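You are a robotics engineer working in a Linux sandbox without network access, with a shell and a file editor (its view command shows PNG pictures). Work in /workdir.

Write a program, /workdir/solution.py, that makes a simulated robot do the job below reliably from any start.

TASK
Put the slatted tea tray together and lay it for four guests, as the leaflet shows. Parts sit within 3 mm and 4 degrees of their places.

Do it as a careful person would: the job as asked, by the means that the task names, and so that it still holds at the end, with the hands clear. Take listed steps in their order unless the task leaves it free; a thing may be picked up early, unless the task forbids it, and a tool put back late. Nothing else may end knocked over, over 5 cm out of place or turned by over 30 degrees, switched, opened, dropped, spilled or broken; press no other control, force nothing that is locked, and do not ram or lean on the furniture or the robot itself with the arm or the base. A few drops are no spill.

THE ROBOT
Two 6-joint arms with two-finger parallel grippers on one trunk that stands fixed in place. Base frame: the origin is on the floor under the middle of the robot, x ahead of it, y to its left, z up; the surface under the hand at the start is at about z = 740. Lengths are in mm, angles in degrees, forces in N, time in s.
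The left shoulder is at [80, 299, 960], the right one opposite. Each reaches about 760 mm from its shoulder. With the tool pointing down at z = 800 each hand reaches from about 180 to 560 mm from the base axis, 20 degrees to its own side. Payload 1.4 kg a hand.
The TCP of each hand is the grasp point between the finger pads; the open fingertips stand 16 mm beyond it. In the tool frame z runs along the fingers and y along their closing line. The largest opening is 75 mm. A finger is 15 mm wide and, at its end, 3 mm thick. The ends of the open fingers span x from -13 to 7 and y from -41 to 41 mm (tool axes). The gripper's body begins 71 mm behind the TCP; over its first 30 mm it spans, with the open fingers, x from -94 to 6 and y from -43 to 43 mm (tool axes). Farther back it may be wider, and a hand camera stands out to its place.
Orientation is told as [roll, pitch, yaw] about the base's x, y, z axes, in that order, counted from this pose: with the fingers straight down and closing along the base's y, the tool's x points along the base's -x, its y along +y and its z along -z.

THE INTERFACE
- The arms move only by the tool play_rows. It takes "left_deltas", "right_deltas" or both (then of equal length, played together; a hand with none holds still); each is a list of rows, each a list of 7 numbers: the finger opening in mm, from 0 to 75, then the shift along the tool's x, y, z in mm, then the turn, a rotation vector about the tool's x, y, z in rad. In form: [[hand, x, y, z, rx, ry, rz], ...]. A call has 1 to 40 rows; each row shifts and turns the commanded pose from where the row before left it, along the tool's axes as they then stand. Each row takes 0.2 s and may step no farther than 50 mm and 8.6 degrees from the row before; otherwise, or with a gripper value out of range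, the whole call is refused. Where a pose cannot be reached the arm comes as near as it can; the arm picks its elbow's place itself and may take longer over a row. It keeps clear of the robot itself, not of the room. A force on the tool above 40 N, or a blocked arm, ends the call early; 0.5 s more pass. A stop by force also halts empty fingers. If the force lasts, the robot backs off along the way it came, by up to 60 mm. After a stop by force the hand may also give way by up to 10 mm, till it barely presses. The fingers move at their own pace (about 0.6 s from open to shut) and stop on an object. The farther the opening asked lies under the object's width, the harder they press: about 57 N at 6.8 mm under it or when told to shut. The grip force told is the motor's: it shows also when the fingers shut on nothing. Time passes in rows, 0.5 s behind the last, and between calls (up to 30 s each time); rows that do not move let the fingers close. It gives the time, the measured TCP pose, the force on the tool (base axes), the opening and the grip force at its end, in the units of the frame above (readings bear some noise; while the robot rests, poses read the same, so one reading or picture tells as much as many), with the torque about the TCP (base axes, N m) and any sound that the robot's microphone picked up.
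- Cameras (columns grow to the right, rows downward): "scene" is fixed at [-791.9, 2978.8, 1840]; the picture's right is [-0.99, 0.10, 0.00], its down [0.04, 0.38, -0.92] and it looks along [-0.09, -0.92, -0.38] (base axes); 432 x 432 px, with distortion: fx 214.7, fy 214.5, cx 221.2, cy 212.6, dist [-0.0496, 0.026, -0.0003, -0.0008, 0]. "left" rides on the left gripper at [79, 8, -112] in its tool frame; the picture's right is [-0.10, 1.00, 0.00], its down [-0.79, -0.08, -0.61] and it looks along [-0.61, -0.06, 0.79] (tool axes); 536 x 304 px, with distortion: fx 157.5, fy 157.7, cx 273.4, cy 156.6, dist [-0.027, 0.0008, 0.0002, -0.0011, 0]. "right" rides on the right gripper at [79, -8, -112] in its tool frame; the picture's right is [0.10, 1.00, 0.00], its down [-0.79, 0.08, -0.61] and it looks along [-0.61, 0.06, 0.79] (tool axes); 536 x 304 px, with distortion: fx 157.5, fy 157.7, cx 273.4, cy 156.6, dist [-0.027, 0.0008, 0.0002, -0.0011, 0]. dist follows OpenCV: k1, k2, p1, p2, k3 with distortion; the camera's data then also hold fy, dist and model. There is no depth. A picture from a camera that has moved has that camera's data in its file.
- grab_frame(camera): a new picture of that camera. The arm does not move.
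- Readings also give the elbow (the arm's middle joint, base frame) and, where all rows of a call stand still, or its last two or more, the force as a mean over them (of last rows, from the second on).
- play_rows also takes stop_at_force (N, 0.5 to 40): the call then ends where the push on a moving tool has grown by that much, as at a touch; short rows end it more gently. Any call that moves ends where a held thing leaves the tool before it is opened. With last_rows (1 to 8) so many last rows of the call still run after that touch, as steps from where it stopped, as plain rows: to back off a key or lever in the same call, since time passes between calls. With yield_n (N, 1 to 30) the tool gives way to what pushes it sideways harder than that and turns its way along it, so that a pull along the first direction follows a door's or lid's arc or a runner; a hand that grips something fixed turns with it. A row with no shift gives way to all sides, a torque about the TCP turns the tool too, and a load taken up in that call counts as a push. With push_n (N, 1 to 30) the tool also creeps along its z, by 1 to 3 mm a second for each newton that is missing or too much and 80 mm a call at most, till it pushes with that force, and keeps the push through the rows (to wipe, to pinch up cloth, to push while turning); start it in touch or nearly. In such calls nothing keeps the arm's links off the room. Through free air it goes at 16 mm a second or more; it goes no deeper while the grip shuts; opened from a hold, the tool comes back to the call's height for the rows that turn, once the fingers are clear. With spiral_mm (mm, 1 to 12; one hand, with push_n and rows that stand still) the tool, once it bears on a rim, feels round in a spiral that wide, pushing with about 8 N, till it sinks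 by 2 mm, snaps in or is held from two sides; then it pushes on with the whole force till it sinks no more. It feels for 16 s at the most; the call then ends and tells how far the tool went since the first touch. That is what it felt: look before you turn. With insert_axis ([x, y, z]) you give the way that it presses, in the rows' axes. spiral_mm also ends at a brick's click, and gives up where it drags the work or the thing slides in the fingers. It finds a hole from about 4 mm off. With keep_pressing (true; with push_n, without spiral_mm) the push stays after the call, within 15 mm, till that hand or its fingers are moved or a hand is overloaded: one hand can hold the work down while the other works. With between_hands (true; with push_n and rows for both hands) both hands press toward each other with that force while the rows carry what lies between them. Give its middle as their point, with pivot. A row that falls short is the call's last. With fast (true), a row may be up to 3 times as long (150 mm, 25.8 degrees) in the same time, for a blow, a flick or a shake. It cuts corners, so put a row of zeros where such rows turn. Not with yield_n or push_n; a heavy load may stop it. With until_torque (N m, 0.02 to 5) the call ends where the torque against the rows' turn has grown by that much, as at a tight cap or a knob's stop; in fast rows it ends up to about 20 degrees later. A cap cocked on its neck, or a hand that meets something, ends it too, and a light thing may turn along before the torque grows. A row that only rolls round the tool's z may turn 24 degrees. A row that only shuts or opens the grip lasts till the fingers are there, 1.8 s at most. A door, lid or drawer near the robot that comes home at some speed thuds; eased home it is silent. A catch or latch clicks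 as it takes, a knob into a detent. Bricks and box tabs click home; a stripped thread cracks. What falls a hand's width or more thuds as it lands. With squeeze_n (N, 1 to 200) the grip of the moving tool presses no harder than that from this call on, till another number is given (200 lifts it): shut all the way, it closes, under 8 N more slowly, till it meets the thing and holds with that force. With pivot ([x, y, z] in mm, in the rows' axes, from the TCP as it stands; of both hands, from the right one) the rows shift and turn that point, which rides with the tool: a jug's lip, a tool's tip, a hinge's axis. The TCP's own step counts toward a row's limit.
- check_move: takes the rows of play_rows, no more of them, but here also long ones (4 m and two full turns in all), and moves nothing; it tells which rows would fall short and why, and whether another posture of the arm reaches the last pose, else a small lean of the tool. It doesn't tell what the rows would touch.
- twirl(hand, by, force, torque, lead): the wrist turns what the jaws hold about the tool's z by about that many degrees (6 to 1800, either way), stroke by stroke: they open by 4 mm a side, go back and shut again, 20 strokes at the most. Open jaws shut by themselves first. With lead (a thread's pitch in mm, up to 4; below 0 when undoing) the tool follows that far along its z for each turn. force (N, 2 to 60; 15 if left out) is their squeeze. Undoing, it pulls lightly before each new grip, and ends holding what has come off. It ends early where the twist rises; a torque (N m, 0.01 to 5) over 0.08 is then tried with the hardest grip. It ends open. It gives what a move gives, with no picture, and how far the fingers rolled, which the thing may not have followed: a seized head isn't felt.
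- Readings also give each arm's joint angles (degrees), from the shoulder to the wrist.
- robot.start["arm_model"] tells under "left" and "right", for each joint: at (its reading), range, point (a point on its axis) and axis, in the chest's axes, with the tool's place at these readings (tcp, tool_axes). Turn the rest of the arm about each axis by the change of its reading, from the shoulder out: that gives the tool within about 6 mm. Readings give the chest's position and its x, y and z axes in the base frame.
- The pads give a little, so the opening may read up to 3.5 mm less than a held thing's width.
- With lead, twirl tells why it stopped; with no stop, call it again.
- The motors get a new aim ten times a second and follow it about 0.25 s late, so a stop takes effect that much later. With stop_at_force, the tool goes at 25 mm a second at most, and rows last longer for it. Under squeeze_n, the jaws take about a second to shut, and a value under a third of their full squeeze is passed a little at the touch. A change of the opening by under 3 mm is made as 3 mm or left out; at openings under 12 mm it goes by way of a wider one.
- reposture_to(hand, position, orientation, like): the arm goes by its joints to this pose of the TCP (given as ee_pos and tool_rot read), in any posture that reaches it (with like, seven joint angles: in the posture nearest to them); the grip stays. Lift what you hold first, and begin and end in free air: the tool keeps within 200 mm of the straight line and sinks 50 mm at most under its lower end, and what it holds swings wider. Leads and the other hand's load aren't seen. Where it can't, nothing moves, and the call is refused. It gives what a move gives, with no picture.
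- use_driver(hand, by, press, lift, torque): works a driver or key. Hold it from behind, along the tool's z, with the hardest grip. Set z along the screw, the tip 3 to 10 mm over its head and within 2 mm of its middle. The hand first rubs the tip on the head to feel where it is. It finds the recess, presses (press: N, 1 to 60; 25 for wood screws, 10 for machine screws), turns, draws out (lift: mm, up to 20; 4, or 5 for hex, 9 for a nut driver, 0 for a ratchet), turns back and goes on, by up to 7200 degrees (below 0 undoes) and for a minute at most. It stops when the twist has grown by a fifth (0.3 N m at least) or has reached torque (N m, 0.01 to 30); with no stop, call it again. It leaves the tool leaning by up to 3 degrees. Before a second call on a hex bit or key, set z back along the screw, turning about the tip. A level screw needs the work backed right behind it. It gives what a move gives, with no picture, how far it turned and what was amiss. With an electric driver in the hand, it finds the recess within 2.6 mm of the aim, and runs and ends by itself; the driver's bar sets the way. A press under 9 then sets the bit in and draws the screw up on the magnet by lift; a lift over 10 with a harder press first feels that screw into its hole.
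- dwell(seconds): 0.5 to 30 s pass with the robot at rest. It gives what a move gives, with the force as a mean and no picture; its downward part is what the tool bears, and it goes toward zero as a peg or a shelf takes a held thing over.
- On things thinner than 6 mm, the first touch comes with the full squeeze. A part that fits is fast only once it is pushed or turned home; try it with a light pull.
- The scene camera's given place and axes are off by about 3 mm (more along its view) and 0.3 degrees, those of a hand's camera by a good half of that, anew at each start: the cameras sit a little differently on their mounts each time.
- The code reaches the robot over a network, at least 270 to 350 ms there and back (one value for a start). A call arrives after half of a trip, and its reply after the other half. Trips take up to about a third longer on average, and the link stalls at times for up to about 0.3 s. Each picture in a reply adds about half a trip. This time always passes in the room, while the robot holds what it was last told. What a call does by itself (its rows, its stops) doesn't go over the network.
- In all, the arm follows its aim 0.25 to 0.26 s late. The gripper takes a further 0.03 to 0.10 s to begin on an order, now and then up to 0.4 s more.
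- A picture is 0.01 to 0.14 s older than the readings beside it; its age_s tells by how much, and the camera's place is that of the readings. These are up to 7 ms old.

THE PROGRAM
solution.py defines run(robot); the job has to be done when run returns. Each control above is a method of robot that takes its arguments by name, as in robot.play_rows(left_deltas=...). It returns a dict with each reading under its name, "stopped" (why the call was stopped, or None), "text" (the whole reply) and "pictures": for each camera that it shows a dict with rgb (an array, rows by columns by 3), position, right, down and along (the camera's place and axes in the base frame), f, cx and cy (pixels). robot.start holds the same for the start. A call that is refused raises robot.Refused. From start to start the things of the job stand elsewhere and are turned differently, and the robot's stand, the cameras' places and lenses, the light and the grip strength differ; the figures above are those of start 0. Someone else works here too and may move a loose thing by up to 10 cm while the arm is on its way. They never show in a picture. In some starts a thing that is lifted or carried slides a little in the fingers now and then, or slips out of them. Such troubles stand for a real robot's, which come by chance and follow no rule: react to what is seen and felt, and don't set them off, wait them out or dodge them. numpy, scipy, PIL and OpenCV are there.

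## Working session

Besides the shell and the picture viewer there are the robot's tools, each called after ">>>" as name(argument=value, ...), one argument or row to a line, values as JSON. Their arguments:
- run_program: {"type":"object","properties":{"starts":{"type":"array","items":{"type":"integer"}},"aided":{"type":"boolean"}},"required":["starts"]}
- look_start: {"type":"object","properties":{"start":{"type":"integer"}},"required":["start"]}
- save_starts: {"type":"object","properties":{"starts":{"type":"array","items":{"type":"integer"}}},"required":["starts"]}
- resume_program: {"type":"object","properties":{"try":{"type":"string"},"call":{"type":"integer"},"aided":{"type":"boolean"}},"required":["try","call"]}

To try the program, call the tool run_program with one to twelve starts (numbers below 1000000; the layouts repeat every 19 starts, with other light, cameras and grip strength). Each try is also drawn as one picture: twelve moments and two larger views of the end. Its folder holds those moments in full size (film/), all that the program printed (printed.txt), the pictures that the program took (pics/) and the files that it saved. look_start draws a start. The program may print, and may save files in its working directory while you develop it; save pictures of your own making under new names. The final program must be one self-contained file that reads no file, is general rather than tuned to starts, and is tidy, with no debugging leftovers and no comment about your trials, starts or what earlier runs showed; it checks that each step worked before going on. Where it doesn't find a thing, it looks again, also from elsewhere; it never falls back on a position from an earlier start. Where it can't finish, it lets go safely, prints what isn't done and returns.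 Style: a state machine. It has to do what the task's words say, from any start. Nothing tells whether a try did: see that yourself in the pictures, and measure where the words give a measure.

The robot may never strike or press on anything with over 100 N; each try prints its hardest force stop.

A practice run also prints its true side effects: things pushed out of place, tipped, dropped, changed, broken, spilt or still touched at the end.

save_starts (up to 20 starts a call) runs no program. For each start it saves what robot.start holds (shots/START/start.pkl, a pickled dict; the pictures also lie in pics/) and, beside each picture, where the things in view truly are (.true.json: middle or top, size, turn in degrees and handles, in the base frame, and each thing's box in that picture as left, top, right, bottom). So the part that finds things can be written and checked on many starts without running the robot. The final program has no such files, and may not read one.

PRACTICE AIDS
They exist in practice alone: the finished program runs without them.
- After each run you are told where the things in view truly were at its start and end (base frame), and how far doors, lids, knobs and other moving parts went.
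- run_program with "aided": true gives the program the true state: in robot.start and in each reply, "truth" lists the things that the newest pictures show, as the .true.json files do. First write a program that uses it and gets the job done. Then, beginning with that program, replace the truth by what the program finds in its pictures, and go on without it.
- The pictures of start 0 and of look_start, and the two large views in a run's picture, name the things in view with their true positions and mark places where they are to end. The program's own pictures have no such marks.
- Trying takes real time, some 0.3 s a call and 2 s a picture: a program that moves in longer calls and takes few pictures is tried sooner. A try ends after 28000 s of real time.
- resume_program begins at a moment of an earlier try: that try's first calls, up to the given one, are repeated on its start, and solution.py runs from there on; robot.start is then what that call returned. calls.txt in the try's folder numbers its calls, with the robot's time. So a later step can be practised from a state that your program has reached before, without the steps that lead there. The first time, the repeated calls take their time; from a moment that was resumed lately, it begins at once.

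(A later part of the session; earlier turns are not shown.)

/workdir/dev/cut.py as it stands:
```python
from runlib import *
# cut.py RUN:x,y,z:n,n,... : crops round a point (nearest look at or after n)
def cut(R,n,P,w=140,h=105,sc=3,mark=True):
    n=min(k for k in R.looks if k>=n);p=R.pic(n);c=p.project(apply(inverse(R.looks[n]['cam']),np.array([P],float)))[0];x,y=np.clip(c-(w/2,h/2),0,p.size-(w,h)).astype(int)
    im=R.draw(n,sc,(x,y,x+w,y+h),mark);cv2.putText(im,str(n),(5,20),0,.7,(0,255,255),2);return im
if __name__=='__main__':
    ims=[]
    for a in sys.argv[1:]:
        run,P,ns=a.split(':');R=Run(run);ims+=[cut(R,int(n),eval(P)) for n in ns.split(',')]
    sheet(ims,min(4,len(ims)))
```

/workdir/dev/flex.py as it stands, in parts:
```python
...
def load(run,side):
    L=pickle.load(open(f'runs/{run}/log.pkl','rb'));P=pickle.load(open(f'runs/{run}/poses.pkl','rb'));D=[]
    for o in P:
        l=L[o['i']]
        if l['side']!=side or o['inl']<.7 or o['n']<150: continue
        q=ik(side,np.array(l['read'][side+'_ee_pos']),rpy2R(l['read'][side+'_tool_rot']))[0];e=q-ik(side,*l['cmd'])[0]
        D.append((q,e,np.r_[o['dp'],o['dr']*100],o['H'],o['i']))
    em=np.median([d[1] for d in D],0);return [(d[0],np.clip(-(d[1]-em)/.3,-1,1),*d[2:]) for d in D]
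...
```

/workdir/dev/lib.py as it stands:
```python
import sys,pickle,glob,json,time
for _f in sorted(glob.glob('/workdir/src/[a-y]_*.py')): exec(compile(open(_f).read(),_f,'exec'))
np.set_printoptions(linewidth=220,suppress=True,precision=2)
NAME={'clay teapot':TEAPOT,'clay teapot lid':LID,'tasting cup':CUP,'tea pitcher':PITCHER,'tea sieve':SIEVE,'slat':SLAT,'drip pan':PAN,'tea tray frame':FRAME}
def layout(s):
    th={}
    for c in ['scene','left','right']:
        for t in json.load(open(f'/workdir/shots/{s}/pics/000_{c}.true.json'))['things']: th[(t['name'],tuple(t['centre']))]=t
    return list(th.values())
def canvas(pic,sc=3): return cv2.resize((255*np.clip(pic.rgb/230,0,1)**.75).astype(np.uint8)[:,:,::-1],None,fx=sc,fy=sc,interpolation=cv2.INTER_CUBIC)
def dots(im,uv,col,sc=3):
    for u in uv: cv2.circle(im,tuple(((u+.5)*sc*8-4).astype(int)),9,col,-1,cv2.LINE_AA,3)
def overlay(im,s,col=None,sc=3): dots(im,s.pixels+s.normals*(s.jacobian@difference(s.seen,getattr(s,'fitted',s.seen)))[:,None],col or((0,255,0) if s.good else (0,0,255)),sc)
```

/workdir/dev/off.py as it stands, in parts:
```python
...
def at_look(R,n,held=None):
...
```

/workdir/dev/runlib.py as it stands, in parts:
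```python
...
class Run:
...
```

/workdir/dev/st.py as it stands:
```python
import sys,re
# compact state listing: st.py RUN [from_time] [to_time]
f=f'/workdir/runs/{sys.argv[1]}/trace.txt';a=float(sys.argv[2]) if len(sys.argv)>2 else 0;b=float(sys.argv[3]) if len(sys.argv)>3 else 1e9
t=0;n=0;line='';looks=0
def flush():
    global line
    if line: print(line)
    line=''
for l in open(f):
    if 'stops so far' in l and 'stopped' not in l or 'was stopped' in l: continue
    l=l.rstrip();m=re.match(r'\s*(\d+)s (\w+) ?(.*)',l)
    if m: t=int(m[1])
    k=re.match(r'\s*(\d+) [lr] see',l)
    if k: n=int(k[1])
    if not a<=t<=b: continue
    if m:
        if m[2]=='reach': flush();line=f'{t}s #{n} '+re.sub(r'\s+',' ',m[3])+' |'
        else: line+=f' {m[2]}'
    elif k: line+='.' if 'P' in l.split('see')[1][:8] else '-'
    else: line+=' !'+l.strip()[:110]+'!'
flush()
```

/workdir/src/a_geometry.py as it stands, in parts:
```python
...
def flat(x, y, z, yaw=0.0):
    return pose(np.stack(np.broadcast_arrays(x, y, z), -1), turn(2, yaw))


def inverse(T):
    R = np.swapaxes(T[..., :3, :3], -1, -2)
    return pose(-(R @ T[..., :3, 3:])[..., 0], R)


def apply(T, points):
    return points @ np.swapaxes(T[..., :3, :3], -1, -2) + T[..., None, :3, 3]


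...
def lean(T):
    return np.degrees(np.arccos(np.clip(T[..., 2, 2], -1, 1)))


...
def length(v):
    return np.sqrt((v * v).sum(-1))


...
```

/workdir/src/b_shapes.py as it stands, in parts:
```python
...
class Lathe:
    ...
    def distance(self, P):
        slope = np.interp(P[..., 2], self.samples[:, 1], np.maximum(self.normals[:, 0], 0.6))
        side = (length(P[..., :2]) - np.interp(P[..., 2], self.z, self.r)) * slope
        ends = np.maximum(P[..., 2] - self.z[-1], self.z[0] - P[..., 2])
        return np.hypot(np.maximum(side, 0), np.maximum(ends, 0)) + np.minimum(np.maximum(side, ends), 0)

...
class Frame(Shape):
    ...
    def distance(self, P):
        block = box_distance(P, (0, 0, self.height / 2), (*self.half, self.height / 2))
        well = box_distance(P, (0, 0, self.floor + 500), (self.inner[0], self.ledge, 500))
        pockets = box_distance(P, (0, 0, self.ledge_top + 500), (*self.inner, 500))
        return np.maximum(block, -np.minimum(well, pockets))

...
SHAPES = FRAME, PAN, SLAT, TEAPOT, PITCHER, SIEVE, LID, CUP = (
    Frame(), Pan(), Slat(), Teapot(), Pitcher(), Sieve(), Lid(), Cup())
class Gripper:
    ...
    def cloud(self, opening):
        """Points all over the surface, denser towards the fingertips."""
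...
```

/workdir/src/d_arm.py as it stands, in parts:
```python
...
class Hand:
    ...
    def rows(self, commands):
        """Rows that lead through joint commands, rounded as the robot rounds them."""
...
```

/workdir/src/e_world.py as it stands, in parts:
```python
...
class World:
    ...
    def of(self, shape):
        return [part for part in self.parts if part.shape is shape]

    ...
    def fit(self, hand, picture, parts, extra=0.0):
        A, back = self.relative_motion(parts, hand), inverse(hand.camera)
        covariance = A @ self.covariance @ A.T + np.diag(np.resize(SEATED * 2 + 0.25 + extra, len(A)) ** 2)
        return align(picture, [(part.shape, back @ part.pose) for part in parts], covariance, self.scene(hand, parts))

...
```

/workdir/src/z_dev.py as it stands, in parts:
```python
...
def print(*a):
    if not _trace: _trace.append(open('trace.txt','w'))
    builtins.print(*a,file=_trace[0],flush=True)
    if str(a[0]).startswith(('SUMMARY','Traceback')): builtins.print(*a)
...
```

View /workdir/v/a.png

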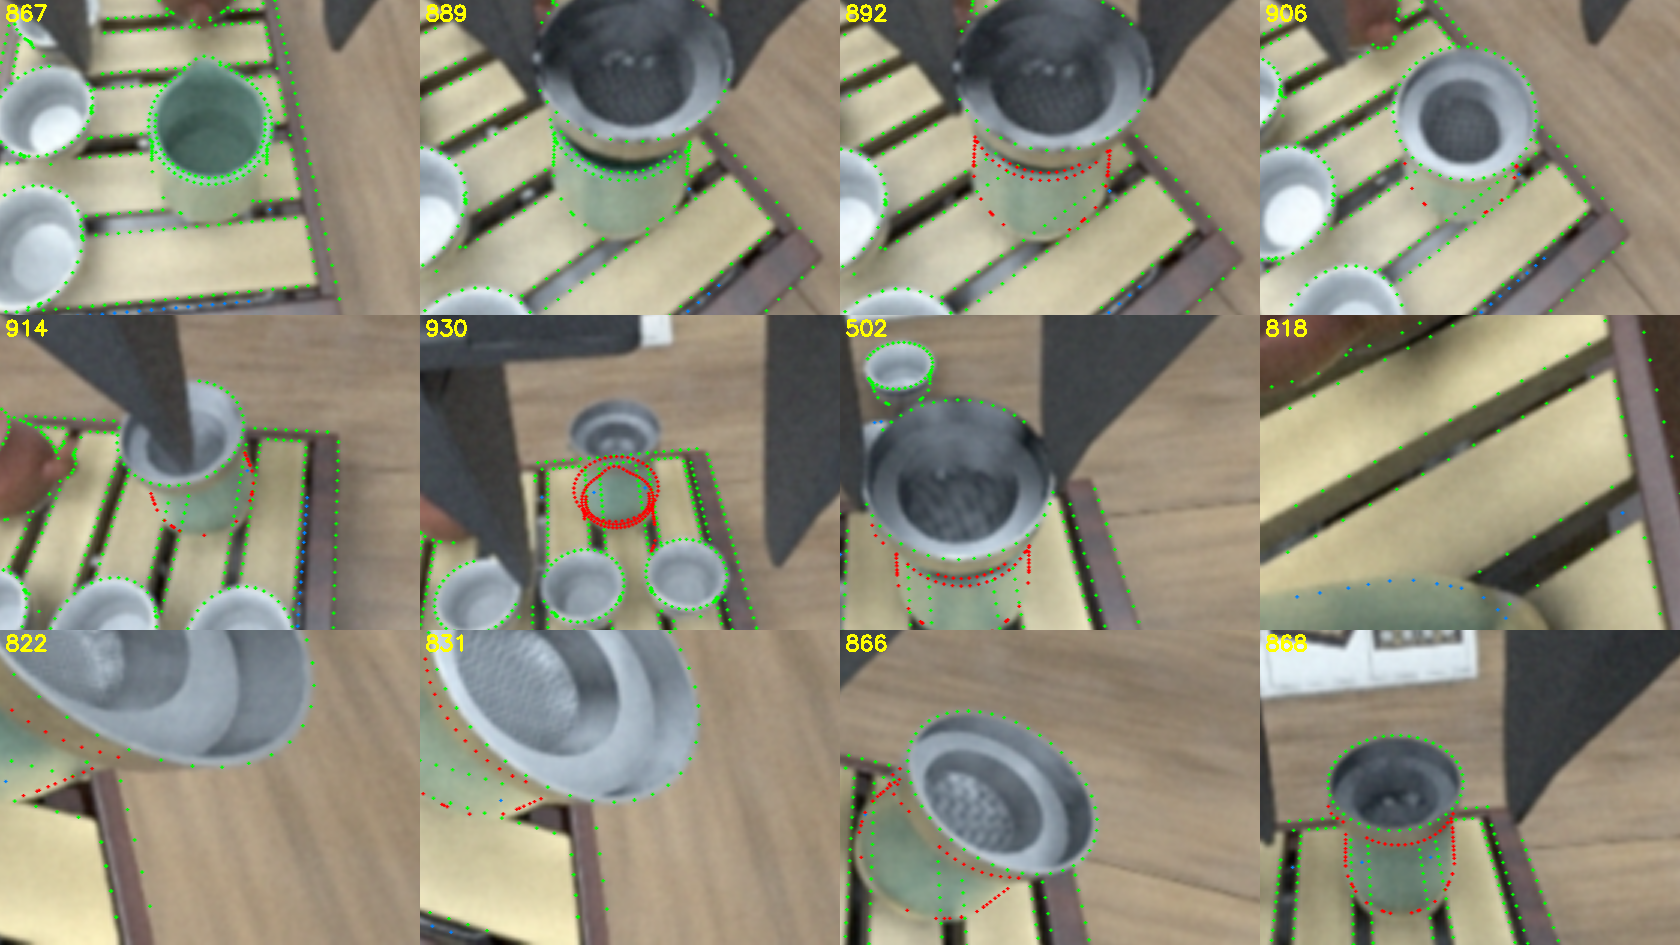

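```bash
cd /workdir/dev; cat > /tmp/a.py <<'E'
import sys; sys.path.insert(0,'/workdir/dev')
from off import *
R=Run('026_start0');last=None
for n,l in R.looks.items():
    t=[t for t in l['truth'] or [] if t['name']=='tea pitcher']
    if t and (last is None or length(np.array(t[0]['centre'])-last)>1.5) :
        last=np.array(t[0]['centre']);print(n,l['state'],t[0]['centre'],t[0]['yaw'])
for run,ns in (('026_start0',(884,886,889,892,895,898,900,904,906,914)),('026_start10',(499,502,505,818,822,831,866,868))):
    R=Run(run)
    for n in ns:
        if n not in R.looks: continue
        W,h,pic=at_look(R,n);p=W.of(PITCHER)[0]
        s,=W.fit(h,pic,[p]);out=f'{run} {n} share {s.share:.2f} amount {s.amount:.0f} agree {s.agreement:.2f} support {s.support:.2f} inside {s.inside:.2f}'
        p.local=flat(40,0,0)@p.local;s,=W.fit(h,pic,[p]);out+=f' | moved: share {s.share:.2f} amount {s.amount:.0f} agree {s.agreement:.2f} inside {s.inside:.2f}'
        print(out)
E
python3 /tmp/a.py; cd ..; python3 dev/st.py 026_start0 700 1270 | cut -c1-250
```

```text
5 survey [465.0, -101.0, 773.0] 40.0
373 carry [463.0, -102.0, 800.0] 40.0
375 carry [406.0, -19.0, 794.0] 60.0
377 set_aside [407.0, -14.0, 782.0] 60.0
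379 set_aside [407.0, -15.0, 773.0] 60.0
404 carry [404.0, -12.0, 799.0] 60.0
406 carry [455.0, 291.0, 848.0] 89.0
408 set_down [456.0, 291.0, 830.0] 90.0
414 set_down [458.0, 289.0, 831.0] 89.0
417 set_down [455.0, 289.0, 827.0] 89.0
419 set_down [455.0, 289.0, 821.0] 89.0
501 set_down [456.0, 287.0, 821.0] 89.0
520 set_down [456.0, 285.0, 821.0] 90.0
524 check [452.0, 283.0, 821.0] 90.0
837 carry [451.0, 283.0, 853.0] 90.0
839 carry [457.0, 288.0, 847.0] 90.0
841 set_down [454.0, 290.0, 828.0] 90.0
844 set_down [456.0, 291.0, 830.0] 90.0
847 set_down [455.0, 290.0, 828.0] 90.0
849 set_down [454.0, 291.0, 821.0] 90.0
851 set_down [454.0, 291.0, 833.0] 90.0
853 set_down [454.0, 291.0, 829.0] 91.0
856 set_down [457.0, 290.0, 829.0] 91.0
859 set_down [455.0, 290.0, 829.0] 91.0
861 set_down [454.0, 290.0, 821.0] 91.0
026_start0 884 share 0.66 amount 80 agree 0.72 support 0.66 inside 0.74 | moved: share 0.41 amount 49 agree 0.06 inside 0.00
026_start0 886 share 0.53 amount 67 agree 0.64 support 0.56 inside 0.47 | moved: share 0.41 amount 51 agree 0.04 inside 0.03
026_start0 889 share 0.62 amount 79 agree 0.66 support 0.59 inside 0.44 | moved: share 0.39 amount 50 agree 0.02 inside 0.03
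026_start0 892 share 0.52 amount 66 agree 0.50 support 0.34 inside 0.43 | moved: share 0.38 amount 48 agree 0.02 inside 0.03
026_start0 895 share 0.48 amount 61 agree 0.41 support 0.31 inside 0.28 | moved: share 0.38 amount 49 agree 0.04 inside 0.00
026_start0 898 share 0.50 amount 63 agree 0.52 support 0.46 inside 0.26 | moved: share 0.40 amount 51 agree 0.08 inside 0.03
026_start0 900 share 0.15 amount 19 agree 0.58 support 0.51 inside 0.32 | moved: share 0.38 amount 47 agree 0.00 inside 0.00
026_start0 904 share 0.15 amount 18 agree 0.61 support 0.46 inside 0.33 | moved: share 0.43 amount 53 agree 0.05 inside 0.00
026_start0 906 share 0.07 amount 8 agree 0.78 support 0.70 inside 0.11 | moved: share 0.53 amount 59 agree 0.05 inside 0.00
026_start0 914 share 0.19 amount 20 agree 0.73 support 0.70 inside 0.52 | moved: share 0.44 amount 41 agree 0.04 inside 0.00
026_start10 502 share 0.47 amount 56 agree 0.50 support 0.40 inside 0.29 | moved: share 0.05 amount 7 agree 1.00 inside 0.00
026_start10 505 share 0.59 amount 74 agree 0.76 support 0.72 inside 0.64 | moved: share 0.00 amount 0 agree 0.00 inside 0.00
026_start10 818 share 0.09 amount 12 agree 0.75 support 0.20 inside 0.00 | moved: share 0.40 amount 50 agree 0.08 inside 0.00
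026_start10 822 share 0.33 amount 41 agree 0.59 support 0.33 inside 0.07 | moved: share 0.50 amount 66 agree 0.02 inside 0.04
026_start10 831 share 0.15 amount 19 agree 0.58 support 0.47 inside 0.11 | moved: share 0.53 amount 69 agree 0.03 inside 0.00
026_start10 866 share 0.19 amount 25 agree 0.68 support 0.48 inside 0.32 | moved: share 0.51 amount 65 agree 0.03 inside 0.00
026_start10 868 share 0.27 amount 31 agree 0.95 support 0.61 inside 0.81 | moved: share 0.29 amount 26 agree 0.00 inside 0.00
 grasp..... carry.. set_down..................... check..
803s #526 sieve left fam 0 at [ 361.2 -109.7 740.3] lean 0 tilt 0 to ('sieve', array([442.9, 287.7])) |. grasp...... carry.. set_down... check..
857s #562 lid left fam 0 at [351.1 766.8 740. ] lean 0 tilt 20 to ('lid', array([445.2, 408.6])) |. grasp..... carry.. set_down....... check..
921s #607 cup 1 left fam 0 at [542.9 396.3 739.8] lean 0 tilt 10 to ('cup 1', array([362.4, 443.3])) |. grasp.. carry. !DROP cup 1 share 0.33 from [504.9 396.8 910.2] lean 41! !carry: practice drop! recover search-----
970s #633 cup 1 left fam 0 at [578.8 238.5 739.7] lean 0 tilt 0 to ('cup 1', array([362.4, 443.3])) |.
982s #635 cup 1 left fam 0 at [579.1 238.3 739.7] lean 0 tilt 0 to ('cup 1', array([362.7, 443.1])) |.
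991s #637 cup 1 left fam 0 at [579.3 238.2 739.7] lean 0 tilt 10 to ('cup 1', array([362.8, 443.1])) |. grasp.. carry.. set_down... check..
1037s #661 cup 2 left fam 0 at [585.7 540.2 739.6] lean 0 tilt 30 to ('cup 2', array([362.5, 380.9])) |. grasp... carry.. set_down... check..
1079s #688 cup 3 left fam 0 at [636.4 22.6 739.8] lean 0 tilt 45 to ('table', array([485., 135.])) |. grasp.... carry.. set_aside.... check..
1128s #721 cup 3 left fam 0 at [479.4 135. 739.9] lean 0 tilt 0 to ('cup 3', array([362.3, 318.9])) |. grasp.. carry.. set_down.... check..
1170s #748 cup 4 left fam 0 at [681.1 400. 739.8] lean 0 tilt 38 to ('table', array([455., 555.])) |. grasp..... carry.. set_aside.. check..
1216s #778 cup 4 left fam 0 at [459.1 556. 740. ] lean 0 tilt 0 to ('cup 4', array([362. , 256.9])) |. grasp.. carry.. set_down... check.. inspect..
1270s #807 pitcher left fam 0 at [440.8 284.1 840.2] lean 0 tilt 0 to ('table', array([455., 135.])) |.
```

```bash
cd /workdir; awk '/^ *[0-9]+s/{t=$1+0} t>=690 && t<=803' runs/026_start0/trace.txt | cut -c1-230; cd dev; python3 cut.py 026_start0:441,340,830:474,480,501,518,520,524 && echo ok
```

```text
   695s reach teapot left fam 0 at [451.8 652.7 740. ] lean 0 tilt 10 to ('teapot', array([444.4, 410. ]))
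    453 l see  3F P0.92   grasp [-10.6   0.3  91.1   0.1   0.6  -0.3] M[451.7 652.6 768.5] L0 T[462.0, 652.0, 768.0] -83.0 0
   711s grasp 
    455 l see  4F P0.90   grasp [-9.5 -0.3 53.1  0.1  0.4 -0.7] M[451.6 653.2 768.5] L0 T[462.0, 652.0, 768.0] -83.0 0
    457 l see  5F P0.80   grasp [-3.   0.5 -0.8 -0.1 -0.2  0. ] M[451.7 653.1 768.6] L0 T[462.0, 652.0, 768.0] -83.0 0
    460 l see  5F P0.87   grasp [-2.9 -7.   6.   1.5 -0.5  0.4] M[451.6 652.9 768.6] L0 T[462.0, 652.0, 768.0] -83.0 0
    463 l see  5F P0.86   grasp [-0.7 -3.9  4.6  0.7 -0.1  0.1] M[451.6 652.8 768.6] L0 T[462.0, 652.0, 768.0] -83.0 0
    466 l see  5F P0.84   grasp [ 2.1  4.3 -2.6 -1.1  0.3 -0.2] M[451.6 652.7 768.6] L0 T[462.0, 652.0, 768.0] -83.0 0
   732s carry width 58.5
    469 l see  7F P0.85   inhand [-3.3 -0.2  6.   1.1 -1.   0.5]
    471 l see  9F P0.85   est [-1.8  1.2 23.6] yaw -2.4 lean 0.3 TRUE [-1.   1.  23.5] yaw -4.0 tilt 0 inhand [-3.8 -0.1  5.7  1.8 -1.3 -1.7]
   737s set_down 
    473 l see  8F P0.85   est [ 1.  -2.6  8.3] yaw -0.8 lean 0.3 TRUE [ 2.  -3.   7.5] yaw -1.0 tilt 1 inhand [-3.7 -0.1  5.8  2.  -1.1 -2.3]
    476 l see  9F P0.89   est [ 0.7 -1.4  8.3] yaw -0.3 lean 0.6 TRUE [ 1.  -1.   8.5] yaw 0.0 tilt 1 inhand [-3.6  0.1  5.7  2.  -1.1 -2.6]
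    479 l see  9F P0.84   est [0.3 1.9 9. ] yaw -0.8 lean 0.3 TRUE [1.  2.  8.5] yaw -1.0 tilt 0 inhand [-3.4  0.1  5.7  1.9 -0.9 -2.8]
    482 l see  9F P0.84   est [0.1 2.6 9.2] yaw -0.3 lean 0.6 TRUE [0.  2.  9.5] yaw 0.0 tilt 0 inhand [-3.2  0.2  5.6  1.9 -0.7 -3. ]
    485 l see  9F P0.85   est [0.  0.9 9.1] yaw 0.1 lean 0.4 TRUE [0.  1.  9.5] yaw 0.0 tilt 0 inhand [-3.2  0.2  5.5  1.9 -0.7 -3. ]
    488 l see  9F P0.84   est [-0.5  0.7  9.6] yaw 0.4 lean 0.5 TRUE [0.  1.  9.5] yaw 1.0 tilt 0 inhand [-3.2  0.2  5.5  1.9 -0.7 -3. ]
    490 l see  9F P0.88   est [-0.6  1.9  9. ] yaw -0.4 lean 0.4 TRUE [0.  2.  9.5] yaw 0.0 tilt 0 inhand [-3.1  0.2  5.5  1.9 -0.7 -3. ]
    492 l see  9F P0.87   est [-0.3  1.4 17.6] yaw -0.5 lean 0.2 TRUE [ 0.   1.  17.5] yaw 0.0 tilt 0 inhand [-3.2  0.3  5.4  1.9 -0.8 -3. ]
    494 l see  9F P0.85   est [-0.1  2.   9. ] yaw 0.1 lean 0.4 TRUE [0.  2.  9.5] yaw 0.0 tilt 0 inhand [-3.1  0.3  5.4  1.8 -0.8 -3. ]
    497 l see  9F P0.87   est [ 0.5 -0.   8.7] yaw -0.0 lean 0.2 TRUE [1.  0.  8.5] yaw 0.0 tilt 0 inhand [-3.1  0.3  5.4  1.8 -0.8 -3. ]
    499 l see  9F P0.86   est [0.4 0.2 8.5] yaw -0.2 lean 0.3 TRUE [1.  0.  8.5] yaw 0.0 tilt 0 inhand [-3.1  0.3  5.5  1.8 -0.7 -3. ]
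    501 l see  9F P0.85   est [ 0.2  0.2 18.1] yaw 0.0 lean 0.3 TRUE [ 1.   0.  17.5] yaw 0.0 tilt 0 inhand [-3.2  0.3  5.4  1.8 -0.9 -3. ]
    503 l see  9F P0.85   est [-0.2  1.8  8.8] yaw -0.2 lean 0.4 TRUE [0.  2.  8.5] yaw 0.0 tilt 0 inhand [-3.1  0.3  5.4  1.8 -0.7 -3.1]
    506 l see  9F P0.87   est [ 0.  -0.4  8.8] yaw 0.2 lean 0.1 TRUE [0.  0.  8.5] yaw 0.0 tilt 0 inhand [-3.1  0.3  5.5  1.8 -0.7 -3. ]
    508 l see  9F P0.86   est [-0.2  0.   8.4] yaw -0.1 lean 0.1 TRUE [0.  0.  8.5] yaw 0.0 tilt 0 inhand [-3.   0.3  5.5  1.8 -0.6 -3. ]
    510 l see  9F P0.85   est [-0.   0.6 19.5] yaw -0.2 lean 0.2 TRUE [ 0.   1.  19.5] yaw 0.0 tilt 0 inhand [-3.   0.3  5.4  1.8 -0.8 -3. ]
    512 l see  9F P0.88   est [ 0.1 -0.1  8.3] yaw -0.2 lean 0.3 TRUE [0.  0.  8.5] yaw 0.0 tilt 0 inhand [-3.   0.3  5.4  1.8 -0.6 -3. ]
    514 l see  9F P0.83   est [0.  0.1 8.2] yaw -0.2 lean 0.3 TRUE [0.  0.  8.5] yaw 0.0 tilt 0 inhand [-3.   0.3  5.5  1.8 -0.6 -3. ]
    516 l see  9F P0.84   est [-0.2 -0.1 19.1] yaw 0.1 lean 0.1 TRUE [ 0.   0.  18.5] yaw 0.0 tilt 0 inhand [-3.   0.3  5.4  1.8 -0.6 -3. ]
    518 l see  9F P0.85   est [-0.3  0.3  8.7] yaw -0.1 lean 0.2 TRUE [0.  0.  8.5] yaw 0.0 tilt 0 inhand [-2.9  0.3  5.4  1.8 -0.6 -3. ]
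    520 l see  9F P0.85   est [0.3 0.6 7.8] yaw -0.1 lean 0.3 TRUE [0.  1.  8.5] yaw 0.0 tilt 0 inhand [-2.9  0.3  5.4  1.8 -0.6 -3. ]
   799s check width 66.3
    524 l see 10F P0.96   est [ 1.3  1.  -0. ] yaw -0.2 lean 0.0 TRUE [ 2.   1.  -0.5] yaw 0.0 tilt 0 M[445.3 408.9 816.8] L0 T[456.0, 408.0, 816.0] -90.0 0
    526 l see 12F P0.96   est [ 1.3  1.  -0. ] yaw -0.1 lean 0.0 TRUE [ 2.   1.  -0.5] yaw 0.0 tilt 0 M[445.4 408.9 816.8] L0 T[456.0, 408.0, 816.0] -90.0 0
   803s reach sieve left fam 0 at [ 361.2 -109.7  740.3] lean 0 tilt 0 to ('sieve', array([442.9, 287.7]))
    528 l see  9F P1.00   grasp [ 0.2  2.5 49.1 -0.1  1.2 -0.5] M[ 361.3 -109.8  753.3] L0 T[374.0, -110.0, 753.0] -77.0 0
ok
```

View /workdir/v/a.png

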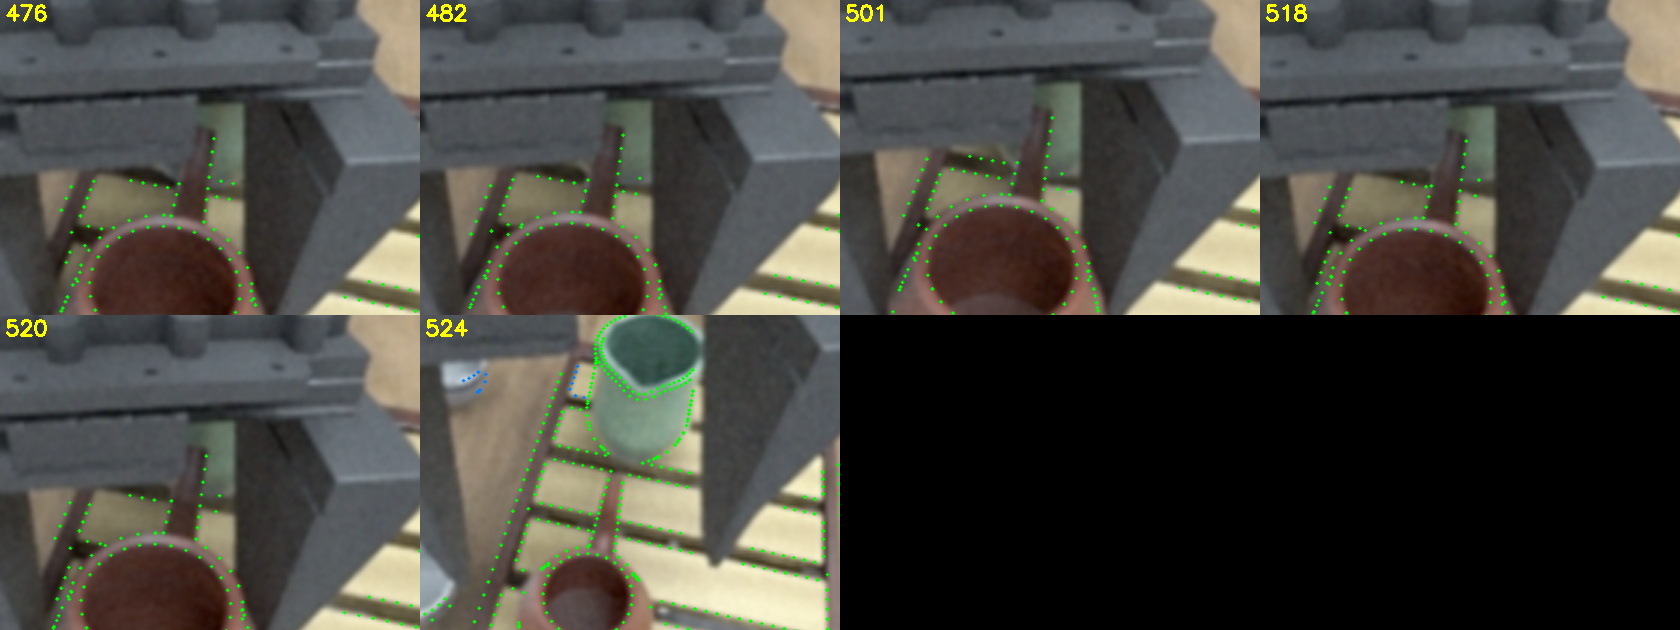

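```bash
cd /workdir; grep -n "class Gripper" -A62 src/b_shapes.py; cat src/d_arm.py
```

```text
263:class Gripper:
264-    """A gripper in its tool frame; the right one mirrors the left. A section is (z, least x, most x, least y, most y)."""
265-    contrast = DARK
266-
267-    def __init__(self, sign):
268-        self.sign = sign
269-
270-    def solids(self, opening):
271-        """Both fingers, the rack, the body, the wrist and the camera, each as the corners of a run of sections."""
272-        h = opening / 2
273-        finger = np.array([(16, -5, 6.5, h, h + 3), (-10, -23, 6.5, h, h + 7.7), (-51, -53, 6.5, h, h + 25),
274-                           (-70, -94, 6.5, h, h + 25)])
275-        solids = [finger, finger * (1, 1, 1, -1, -1), [(-62, -12, 5, h - 35, h), (-75, -12, 5, h - 35, h)],
276-                  [(-71, -94, 4, -37, 43), (-92, -94, 4, -37, 43), (-135, -76, -12, -32, 32)],
277-                  [(-135, -80, -8, -36, 36), (-215, -105, 5, -50, 50)],
278-                  [(-100, 64, 86, -8, 24), (-118, 64, 96, -8, 24), (-145, -10, 80, -16, 24)]]
279-        return [np.array([[(x0, y0, z), (x1, y0, z), (x1, y1, z), (x0, y1, z)] for z, x0, x1, y0, y1 in solid])
280-                * (1, self.sign, 1) for solid in solids]
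281-
282-    def cloud(self, opening):
283-        """Points all over the surface, denser towards the fingertips."""
284-        points = []
285-        for solid in self.solids(opening):
286-            for a, b in zip(solid, solid[1:]):
287-                step = 5 if a[0, 2] > 0 else 12 if a[0, 2] > -50 else 22
288-                for share in np.linspace(0, 1, int(abs(a[0, 2] - b[0, 2]) / step) + 2):
289-                    ring = a + (b - a) * share
290-                    points += [np.linspace(p, q, int(length(p - q) / step) + 1, endpoint=False)
291-                               for p, q in zip(ring, np.roll(ring, -1, 0))]
292-        return np.unique(np.vstack(points).round(1), axis=0)
293-
294-    def outline(self, eye, up):
295-        """What the hand's own camera sees of the wide open gripper."""
296-        E = np.vstack([line(a, b, outward, DARK, 3.0) for a, b, outward in GRIPPER_EDGES])
297-        E[:, 1:9:3] *= self.sign
298-        return E
299-
300-    def distance(self, P):
301-        return np.full(P.shape[:-1], np.inf)
302-
303-
304-GRIPPER_EDGES = (
305-    ((6.2, -40.8, 14.8), (6.2, -44.7, -7.2), (0, -1, 0)), ((6.2, -46.0, -12.2), (6.2, -62.1, -50.7), (0, -1, 0)),
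306-    ((6.2, 40.9, 14.8), (6.2, 44.8, -7.2), (0, 1, 0)), ((6.2, 46.1, -12.2), (6.2, 60.2, -46.2), (0, 1, 0)),
307-    ((6.2, -39.4, 16.3), (6.2, -37.8, 16.3), (0, 0, 1)), ((6.2, 39.8, 16.3), (6.2, 38.2, 16.3), (0, 0, 1)),
308-    ((-6.8, -36.5, 10.3), (-42.8, -37.1, -39.2), (0, 1, 0)), ((-8.8, 36.9, 6.8), (-32.8, 37.5, -29.2), (0, -1, 0)),
309-    ((2.2, -63.6, -60.7), (-28.8, -63.4, -60.7), (0, -1, 0)), ((2.2, 62.2, -69.2), (-22.8, 62.1, -69.2), (0, 1, 0)),
310-    ((6.2, 61.4, -51.2), (6.2, 61.4, -66.2), (0, 1, 0)), ((5.2, 2.3, -65.2), (5.2, 2.6, -71.2), (0, -1, 0)),
311-    ((5.2, 6.2, -62.2), (5.2, 24.2, -62.1), (0, 0, 1)), ((3.2, -17.8, -71.9), (3.2, 0.2, -71.9), (0, 0, 1)))
312-
313-
314-def hidden(shape, points, eye, margin):
315-    """Which points the shape hides from the eye, or nearly so; all are in the shape's own axes."""
316-    way = eye - points
317-    way[np.abs(way) < 1e-6] = 1e-6
318-    low, high = np.r_[-np.array(shape.half), 0] - 2, np.r_[shape.half, shape.height] + 2
319-    a, b = (low - points) / way, (high - points) / way
320-    first = np.maximum(np.minimum(a, b).max(1), 3 / length(way))
321-    last = np.minimum(np.maximum(a, b).min(1), 1)
322-    hit = np.flatnonzero(first < last)
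323-    share = first[hit, None] + (last - first)[hit, None] * np.linspace(0, 1, 16) ** 1.5
324-    allowed = np.minimum(margin, 0.15 * share * length(way)[hit, None] - 1.2)
325-    result = np.zeros(len(points), bool)

# -------------------------------------------------------------------------------------------------------------- arms

UPPER_ARM, FOREARM, WRIST, ELBOW_BEND = 264.0, 252.24, 74.2, 13.72
TOOL, DOWN = np.array([44.0, 0.0, 166.1]), np.diag([-1.0, 1.0, -1.0])
LOWEST, HIGHEST = np.array([-148, -88, 2, -88, 2, -118.0]), np.array([173, 118, 175, 88, 178, 118.0])
WIDE_OPEN = 75.0
FRICTION = np.array([0.25, 0.75, 0.4, 0.35, 0.35, 0.4])

# Spread of an arm's errors: joint offsets, sag, slack in the gears, the tool's offset, and what wanders with the posture.
ARM_ERRORS = np.r_[[1.2] * 6, [0.4] * 3, [0.15] * 6, [5] * 3, [3] * 3, [1.5] * 3, [0.4] * 3]
OFFSET, WANDER = slice(15, 21), slice(21, 27)


class Trouble(Exception):
    """A step did not go as planned."""


def from_reading(position, angles):
    return pose(position, Rotation.from_euler("xyz", angles, degrees=True).as_matrix() @ DOWN)


def within_limits(q):
    return np.clip(q, LOWEST + 2, HIGHEST - 2)


class Hand:
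    """One arm. Its pose is where the tool truly is, as far as the pictures have told."""

    def __init__(self, robot, side):
        self.robot, self.side, self.sign = robot, side, 1 if side == "left" else -1
        self.shoulder = np.array([60.0, 300.0 * self.sign, 960.0])
        self.gripper, self.wood = Gripper(self.sign), WOOD
        self.errors, self.slack, self.travelled = np.zeros(len(ARM_ERRORS)), np.zeros(6), 0.0
        self.bias, self.friction, self.held_up = np.zeros(6), FRICTION.copy(), False
        self.read(robot.start)
        self.aim, self.command, self.opening = self.forward(self.q), self.q, WIDE_OPEN
        shot = robot.start["pictures"][side]
        axes = Rotation.from_matrix(np.c_[shot["right"], shot["down"], shot["along"]]).as_matrix()
        self.mount = inverse(self.forward(self.q)) @ pose(shot["position"], axes)
        self.mount_doubt = np.diag([2.0, 2.0, 2.0, 0.1, 0.1, 0.1]) ** 2

    # ---- kinematics

    def forward(self, q):
        q, s = np.moveaxis(np.asarray(q, float), -1, 0), self.sign
        a, b = np.radians(q[1]), np.radians(q[1] + q[2] - ELBOW_BEND)
        swing = turn(2, -s * q[0])
        pitch = swing @ turn(1, q[1] + q[2] + q[3] - 180)
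        R = pitch @ turn(0, s * (q[4] - 90)) @ turn(2, s * q[5]) @ DOWN
        out, up = 20 + UPPER_ARM * np.sin(a) + FOREARM * np.sin(b), UPPER_ARM * np.cos(a) + FOREARM * np.cos(b)
        wrist = self.shoulder + swing[..., 0] * out[..., None] + UP * up[..., None] - WRIST * pitch[..., 2]
        return pose(wrist + R @ TOOL, R)

    def backward(self, T):
        """Joint angles for a pose, or for the nearest one if it is too far, and their margin to the arm's limits."""
        s, R = self.sign, T[..., :3, :3]
        W = T[..., :3, 3] - R @ TOOL - self.shoulder
        swing = np.degrees(np.arctan2(W[..., 1], W[..., 0]))
        M = turn(2, -swing) @ R @ DOWN
        pitch, roll = np.arctan2(M[..., 0, 2], M[..., 2, 2]), -np.arcsin(np.clip(M[..., 1, 2], -1, 1))
        out, up = length(W[..., :2]) + WRIST * np.sin(pitch) - 20, W[..., 2] + WRIST * np.cos(pitch)
        span = np.hypot(out, up)
        bend = np.arccos(np.clip((span ** 2 - UPPER_ARM ** 2 - FOREARM ** 2) / (2 * UPPER_ARM * FOREARM), -1, 0.985))
        lift = np.arctan2(out, up) - np.arctan2(FOREARM * np.sin(bend), UPPER_ARM + FOREARM * np.cos(bend))
        lift, bend, pitch, roll, spin = np.degrees([lift, bend, pitch, roll, np.arctan2(M[..., 1, 0], M[..., 1, 1])])
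        q = np.stack([-s * swing, lift, bend + ELBOW_BEND, pitch + 180 - lift - bend - ELBOW_BEND, 90 + s * roll, s * spin], -1)
        limits = np.minimum(q - LOWEST, HIGHEST - q).min(-1)
        return q, np.minimum(np.minimum(UPPER_ARM + FOREARM - span, limits), (length(W[..., :2]) - 90) / 3)

    def joint_errors(self, q):
        """How the true joint angles differ from the read ones, per unit of each error."""
        hand = -0.4 * np.sin(np.radians(q[..., 1] + q[..., 2] + q[..., 3] - 180))
        elbow = hand + np.sin(np.radians(q[..., 1] + q[..., 2] - ELBOW_BEND))
        load = np.stack([elbow + 1.5 * np.sin(np.radians(q[..., 1])) - 1.5, elbow - 1, hand], -1)
        table = np.zeros(q.shape + (15,))
        table[..., :6], table[..., 9:] = np.eye(6), np.diag(self.slack)
        table[..., [1, 2, 3], [6, 7, 8]] = load
        return table

    def offset(self):
        return nudge(self.errors[OFFSET] + self.errors[WANDER])

    def pose_at(self, q):
        return self.forward(q + self.joint_errors(q) @ self.errors[:15]) @ self.offset()

    def joints_for(self, T):
        """The readings at which the tool truly has this pose, and the margin to the arm's limits."""
        true, margin = self.backward(T @ inverse(self.offset()))
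        q = true - self.joint_errors(true) @ self.errors[:15]
        q = true - self.joint_errors(q) @ self.errors[:15]
        return q, np.minimum(margin, self.backward(self.forward(q))[1])

    @property
    def pose(self):
        return self.pose_at(self.q)

    @property
    def camera(self):
        return self.pose @ self.mount

    def sensitivity(self):
        """How the tool moves, in its own axes, per unit of each error."""
        here = self.pose
        joints = np.array([difference(here, T) for T in self.pose_at(self.q + 0.01 * np.eye(6))]).T * 100
        return np.hstack([joints @ self.joint_errors(self.q), np.eye(6), np.eye(6)])

    # ---- motion

    def read(self, reply):
        self.q = self.backward(from_reading(reply[self.side + "_ee_pos"], reply[self.side + "_tool_rot"]))[0]
        self.width, self.force = reply[self.side + "_grip_width"], np.array(reply[self.side + "_force"])

    def passed(self, waypoints):
        """Follow the slack in the gears along the joint angles that the arm went through."""
        for step in np.diff(waypoints, axis=0):
            self.slack = np.clip(self.slack + step / 0.15, -1, 1)
            self.travelled += length(step)

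    def anchor(self, q):
        """Make the commanded pose known again by sending the arm, joint by joint, to these readings."""
        q, before = within_limits(q), self.q
        T = self.forward(q)
        position, angles = T[:3, 3].round(1), Rotation.from_matrix(T[:3, :3] @ DOWN).as_euler("xyz", degrees=True).round(1)
        try:
            self.read(self.robot.reposture_to(hand=self.side, position=position.tolist(), orientation=angles.tolist(),
                                              like=np.insert(q, 2, 0).tolist()))
            self.aim, self.command = from_reading(position, angles), q
        except self.robot.Refused:
            self.aim, self.command = self.forward(self.q), self.q
        self.passed([before, self.q])

    def rows(self, commands):
        """Rows that lead through joint commands, rounded as the robot rounds them."""
        for T in self.forward(commands):
            step = difference(self.aim, T)
            for left in range(int(max(length(step[:3]) / 45, length(step[3:]) / 8)) + 1, 0, -1):
                step = difference(self.aim, T) / left
                shift, twist = step[:3].round(1), np.radians(step[3:]).round(3)
                self.aim = self.aim @ nudge(np.r_[shift, np.degrees(twist)])
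                yield [float(self.opening), *shift.tolist(), *twist.tolist()]

    def play(self, commands, **options):
        """Play joint commands; a stop loses the commanded pose."""
        rows = list(self.rows(commands))
        self.command = commands[-1]
        for first in range(0, len(rows), 40):
            try:
                reply = self.robot.play_rows(**{self.side + "_deltas": rows[first:first + 40]}, **options)
                self.read(reply)
                stopped = reply["stopped"] or "out of reach" in reply["text"] and "a pose was out of reach"
            except self.robot.Refused as refusal:
                stopped = refusal
            if stopped:
                self.anchor(self.q)
                raise Trouble(f"the {self.side} arm was stopped: {stopped}")

    def follow(self, waypoints, speed=150.0, learn=True):
        """Go through joint readings, leading each joint by what it lags behind in its direction of travel. A nearly
        straight elbow has to move slowly, or the forearm swings past its aim."""
        way = np.vstack([self.q, within_limits(waypoints)])
        poses = self.forward(way)
        steps = np.array([difference(a, b) for a, b in zip(poses, poses[1:])])
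        elbow = np.abs(np.diff(90 / (np.maximum(way[:, 2] - ELBOW_BEND, 5) + 3)))
        spans = np.maximum.reduce([length(steps[:, :3]) / speed, length(steps[:, 3:]) / min(speed / 4, 30), elbow])
        time = np.r_[0, np.cumsum(spans + 1e-6)]
        ticks = np.linspace(0, time[-1], int(time[-1] / 0.2) + 2)
        way = np.stack([np.interp(ticks, time, joint) for joint in way.T], -1)
        commands, direction, mark, lag = [], np.zeros(6), way[0], self.q - self.command
        for q in way[1:]:
            moving = np.abs(q - mark) > 0.05
            direction, mark = np.where(moving, np.sign(q - mark), direction), np.where(moving, q, mark)
            lag = np.where(direction == 0, lag, self.bias - direction * self.friction)
            commands.append(q - lag)
        self.play(commands + commands[-1:])
        self.passed([*way[:-1], self.q])
        self.held_up = self.forward(self.q)[2, 3] - poses[-1, 2, 3] > 8
        if learn and not self.held_up:
            surprise = (self.q - way[-1]) * (direction != 0) / max(1, np.abs(self.q - way[-1]).max())
            self.bias += np.where(np.abs(way - way[0]).max(0) > 5, 0.5, 0.4) * surprise
            self.friction = (self.friction - 0.2 * surprise * direction).clip(0.4 * FRICTION, 1.8 * FRICTION)

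    def shift(self, T, speed=50.0, learn=True):
        """Move the tool straight to a pose near by."""
        here = self.pose
        step = difference(here, T)
        self.follow([self.joints_for(here @ nudge(step * share))[0] for share in (0.25, 0.5, 0.75, 1)], speed, learn)

    def rise(self, height, speed=70.0):
        self.shift(raised(self.pose, height), speed)

    def back_off(self, height):
        """Rise after a stop. A stretched arm reads forces that are not there, so it is drawn in by its joints."""
        if self.q[2] > 45:
            self.rise(height, 40)
        else:
            inward = unit((self.shoulder - self.pose[:3, 3]) * (1, 1, 0))
            self.anchor(self.joints_for(pose(height * (UP + 0.15 * inward)) @ self.pose)[0])

    def fingers(self, opening, **options):
        self.opening = opening
        self.play([self.command] * 3, **options)

    def picture(self, shot=None):
        """Take a picture; while the fingers are wide open, their outline tells where the camera sits."""
        picture = Picture(shot or self.robot.grab_frame(camera=self.side)["pictures"][self.side], self.wood)
        self.wood = picture.wood
        if self.width > WIDE_OPEN - 0.7 and self.mount_doubt[0, 0] > 0.015:
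            guess = inverse(self.mount)
            sighting, = align(picture, [(self.gripper, guess)], self.mount_doubt + np.diag([1, 1, 1, 0, 0, 0]))
            if sighting.agreement > 0.6:
                doubt = np.linalg.inv(sighting.information) + np.diag([0.2, 0.2, 0.2, 0.1, 0.1, 0.1]) ** 2
                gain = self.mount_doubt @ np.linalg.inv(self.mount_doubt + doubt)
                self.mount = inverse(guess @ nudge(gain @ difference(guess, sighting.fitted)))
                self.mount_doubt -= gain @ self.mount_doubt
        picture.mask(self.gripper, self.width, self.mount)
        return picture
```

```bash
cd /workdir/dev; cat > /tmp/a.py <<'E'
import sys; sys.path.insert(0,'/workdir/dev')
from off import *
R=Run('026_start0')
for n in (471,473,488,490,499,508,514,520):
    W,h,pic=at_look(R,n,TEAPOT);p=W.of(PITCHER)[0]
    c=h.gripper.cloud(h.width);P=apply(inverse(p.pose)@h.pose,c);d=PITCHER.distance(P);i=d.argmin()
    rim=apply(inverse(h.pose)@p.pose,PITCHER.extremes);j=rim[:,2].argmin()
    call=R.calls[n-2]
    print(n,'tilt',round(180-lean(h.pose),1),'gap',d[i].round(1),'tool pt',c[i],'rim nearest in tool',rim[j],call[2]['left_force'],call[2].get('stopped'),call[2]['left_joint angles'])
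E
python3 /tmp/a.py
```

```text
471 tilt 8.8 gap 33.5 tool pt [-53. -29. -51.] rim nearest in tool [-131.1  -23.9  -41.7] [5.6, 0.6, -1.3] None [-5.6, 38.6, 0.0, 89.0, 53.0, 99.8, -80.3]
473 tilt 8.9 gap 18.7 tool pt [-94. -29. -70.] rim nearest in tool [-126.54  -25.83  -56.05] [-0.9, 0.6, 2.5] None [-5.5, 40.6, 0.0, 89.6, 51.4, 99.4, -77.9]
488 tilt 9.4 gap 18.6 tool pt [-94. -29. -70.] rim nearest in tool [-125.95  -33.18  -56.16] [-0.2, 1.1, 4.8] None [-5.4, 41.2, 0.0, 88.5, 51.5, 100.2, -75.9]
490 tilt 9.4 gap 18.2 tool pt [-94. -29. -70.] rim nearest in tool [-126.2   -32.58  -56.65] [-0.3, 0.8, 9.6] None [-5.4, 41.3, 0.0, 88.6, 51.2, 100.2, -76.7]
499 tilt 9.3 gap 18.1 tool pt [-94. -29. -70.] rim nearest in tool [-125.8   -31.44  -56.61] [-1.0, 0.7, 10.2] None [-5.4, 41.3, 0.0, 88.7, 51.3, 100.0, -76.5]
508 tilt 9.6 gap 17.6 tool pt [-94. -29. -70.] rim nearest in tool [-126.25  -31.84  -57.29] [2.4, 1.4, 10.3] None [-5.5, 41.6, 0.0, 88.3, 51.7, 100.2, -76.5]
514 tilt 9.4 gap 17.6 tool pt [-94. -29. -70.] rim nearest in tool [-126.12  -31.51  -57.24] [-3.9, 0.7, 10.4] None [-5.5, 41.4, 0.0, 88.6, 51.4, 100.2, -76.5]
520 tilt 9.3 gap 17.5 tool pt [-94. -29. -70.] rim nearest in tool [-125.83  -32.15  -57.2 ] [-2.7, 1.9, 8.5] None [-5.5, 41.5, 0.0, 88.5, 51.4, 100.0, -76.4]
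```

```bash
cd /workdir/dev; ls ../runs | wc -l; cat > /tmp/a.py <<'E'
import sys,os; sys.path.insert(0,'/workdir/dev')
from runlib import *
by={x.name:x for x in SHAPES};rows=[];pts=[]
for name in sorted(os.listdir('/workdir/runs')):
    if name<'015' or not os.path.exists(f'/workdir/runs/{name}/log.pkl'): continue
    try: L=pickle.load(open(f'/workdir/runs/{name}/log.pkl','rb'))
    except Exception: continue
    for l in L['looks']:
        if 'mount' not in l or l['state'] in('survey','search'): continue
        tool=l['cam']@inverse(l['mount']);h=l['width']/2;sg=1 if l['side']=='left' else -1
        for a,T,v,lost in l['parts']:
            if lost or length(T[:3,3]-tool[:3,3])>220: continue
            P=apply(inverse(tool)@T,by[a].skin[::3]);x,y,z=P.T
            m=(x<-15)&(x>-94)&(np.abs(y)>h+1)&(np.abs(y)<h+np.interp(-z,[10,51],[7,24]))&(z<-5)
            if not m.any(): continue
            pen=(np.interp(x,[-94,-5],[-70,16])-z)[m];i=pen.argmax()
            if pen[i]>-6: rows.append((pen[i],name,l['n'],l['state'],a,P[m][i]*(1,sg,1),h))
rows.sort(key=lambda r:-r[0]);seen=set()
for r in rows:
    k=(r[1],r[2]//40)
    if k not in seen: seen.add(k);print(f'{r[0]:.1f}',*r[1:5],r[5].round(0),r[6])
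    if len(seen)>30: break
E
python3 /tmp/a.py
```

```text
75
49.9 020_start8 589 grasp pitcher [-31.  39. -59.] 37.3
21.0 025_start3 879 set_aside teapot [-15.  -5. -15.] 2.95
17.4 020_start8 420 carry pitcher [-29.  27. -25.] 25.6
16.6 020_start8 441 set_down pitcher [-29.  27. -24.] 25.4
16.5 020_start8 487 set_down pitcher [-29.  27. -24.] 25.6
16.4 020_start8 546 set_down pitcher [-29.  27. -24.] 26.05
11.8 020_start18 548 set_down teapot [-45. -30. -34.] 28.85
10.7 020_start18 513 set_down teapot [-46. -30. -34.] 28.85
7.5 023_start18 479 set_down teapot [-47. -30. -32.] 28.85
7.4 023_start18 482 set_down teapot [-47. -30. -32.] 28.85
3.4 024_start7 480 carry teapot [-40.  32. -21.] 29.25
2.2 026_start7 686 carry teapot [-41.  31. -21.] 29.05
2.1 023_start3 428 feel_in frame [-25.  22.  -6.] 14.65
1.5 025_start14 521 set_down teapot [-39.  31. -18.] 29.1
1.5 025_start14 507 set_down teapot [-39.  31. -18.] 29.1
1.4 023_start6 377 carry teapot [-38.  32. -17.] 29.1
1.1 026_start7 720 set_down teapot [-41.  31. -20.] 29.05
0.9 024_start7 478 carry teapot [-40.  32. -19.] 29.25
0.3 023_start3 443 feel_in frame [-27.  21.  -5.] 14.65
0.3 023_start10 445 set_down teapot [-39.  32. -17.] 29.1
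-0.6 025_start11 377 carry teapot [-41. -31. -18.] 29.15
-0.8 023_start10 439 carry teapot [-39.  32. -16.] 29.1
-1.2 023_start3 720 set_down teapot [-33.  30. -10.] 28.8
-1.4 023_start3 715 carry teapot [-33.  30.  -9.] 28.8
-1.6 024_start7 677 grasp lid [-66. -57. -41.] 37.45
-1.9 025_start11 408 set_down teapot [-43. -30. -18.] 29.15
-4.0 026_start0 520 set_down pitcher [-76. -31. -49.] 29.05
-4.3 026_start0 514 set_down pitcher [-77. -30. -49.] 29.05
-4.6 024_start0 401 carry teapot [-35.  31.  -8.] 28.65
-5.1 026_start0 479 set_down pitcher [-76. -30. -48.] 29.05
-5.1 026_start15 527 set_down teapot [-32.  30.  -5.] 28.7
```

```bash
cd /workdir; python3 - <<'E'
from PIL import Image
import glob
fs=sorted(glob.glob('runs/026_start0/film/*'));print(len(fs),fs[:30]);print(Image.open(fs[0]).size)
E
```

```text
12 ['runs/026_start0/film/00_0s.png', 'runs/026_start0/film/01_49s.png', 'runs/026_start0/film/02_138s.png', 'runs/026_start0/film/03_212s.png', 'runs/026_start0/film/04_334s.png', 'runs/026_start0/film/05_514s.png', 'runs/026_start0/film/06_788s.png', 'runs/026_start0/film/07_982s.png', 'runs/026_start0/film/08_1210s.png', 'runs/026_start0/film/09_1490s.png', 'runs/026_start0/film/10_2037s.png', 'runs/026_start0/film/11_2278s.png']
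(640, 400)
```

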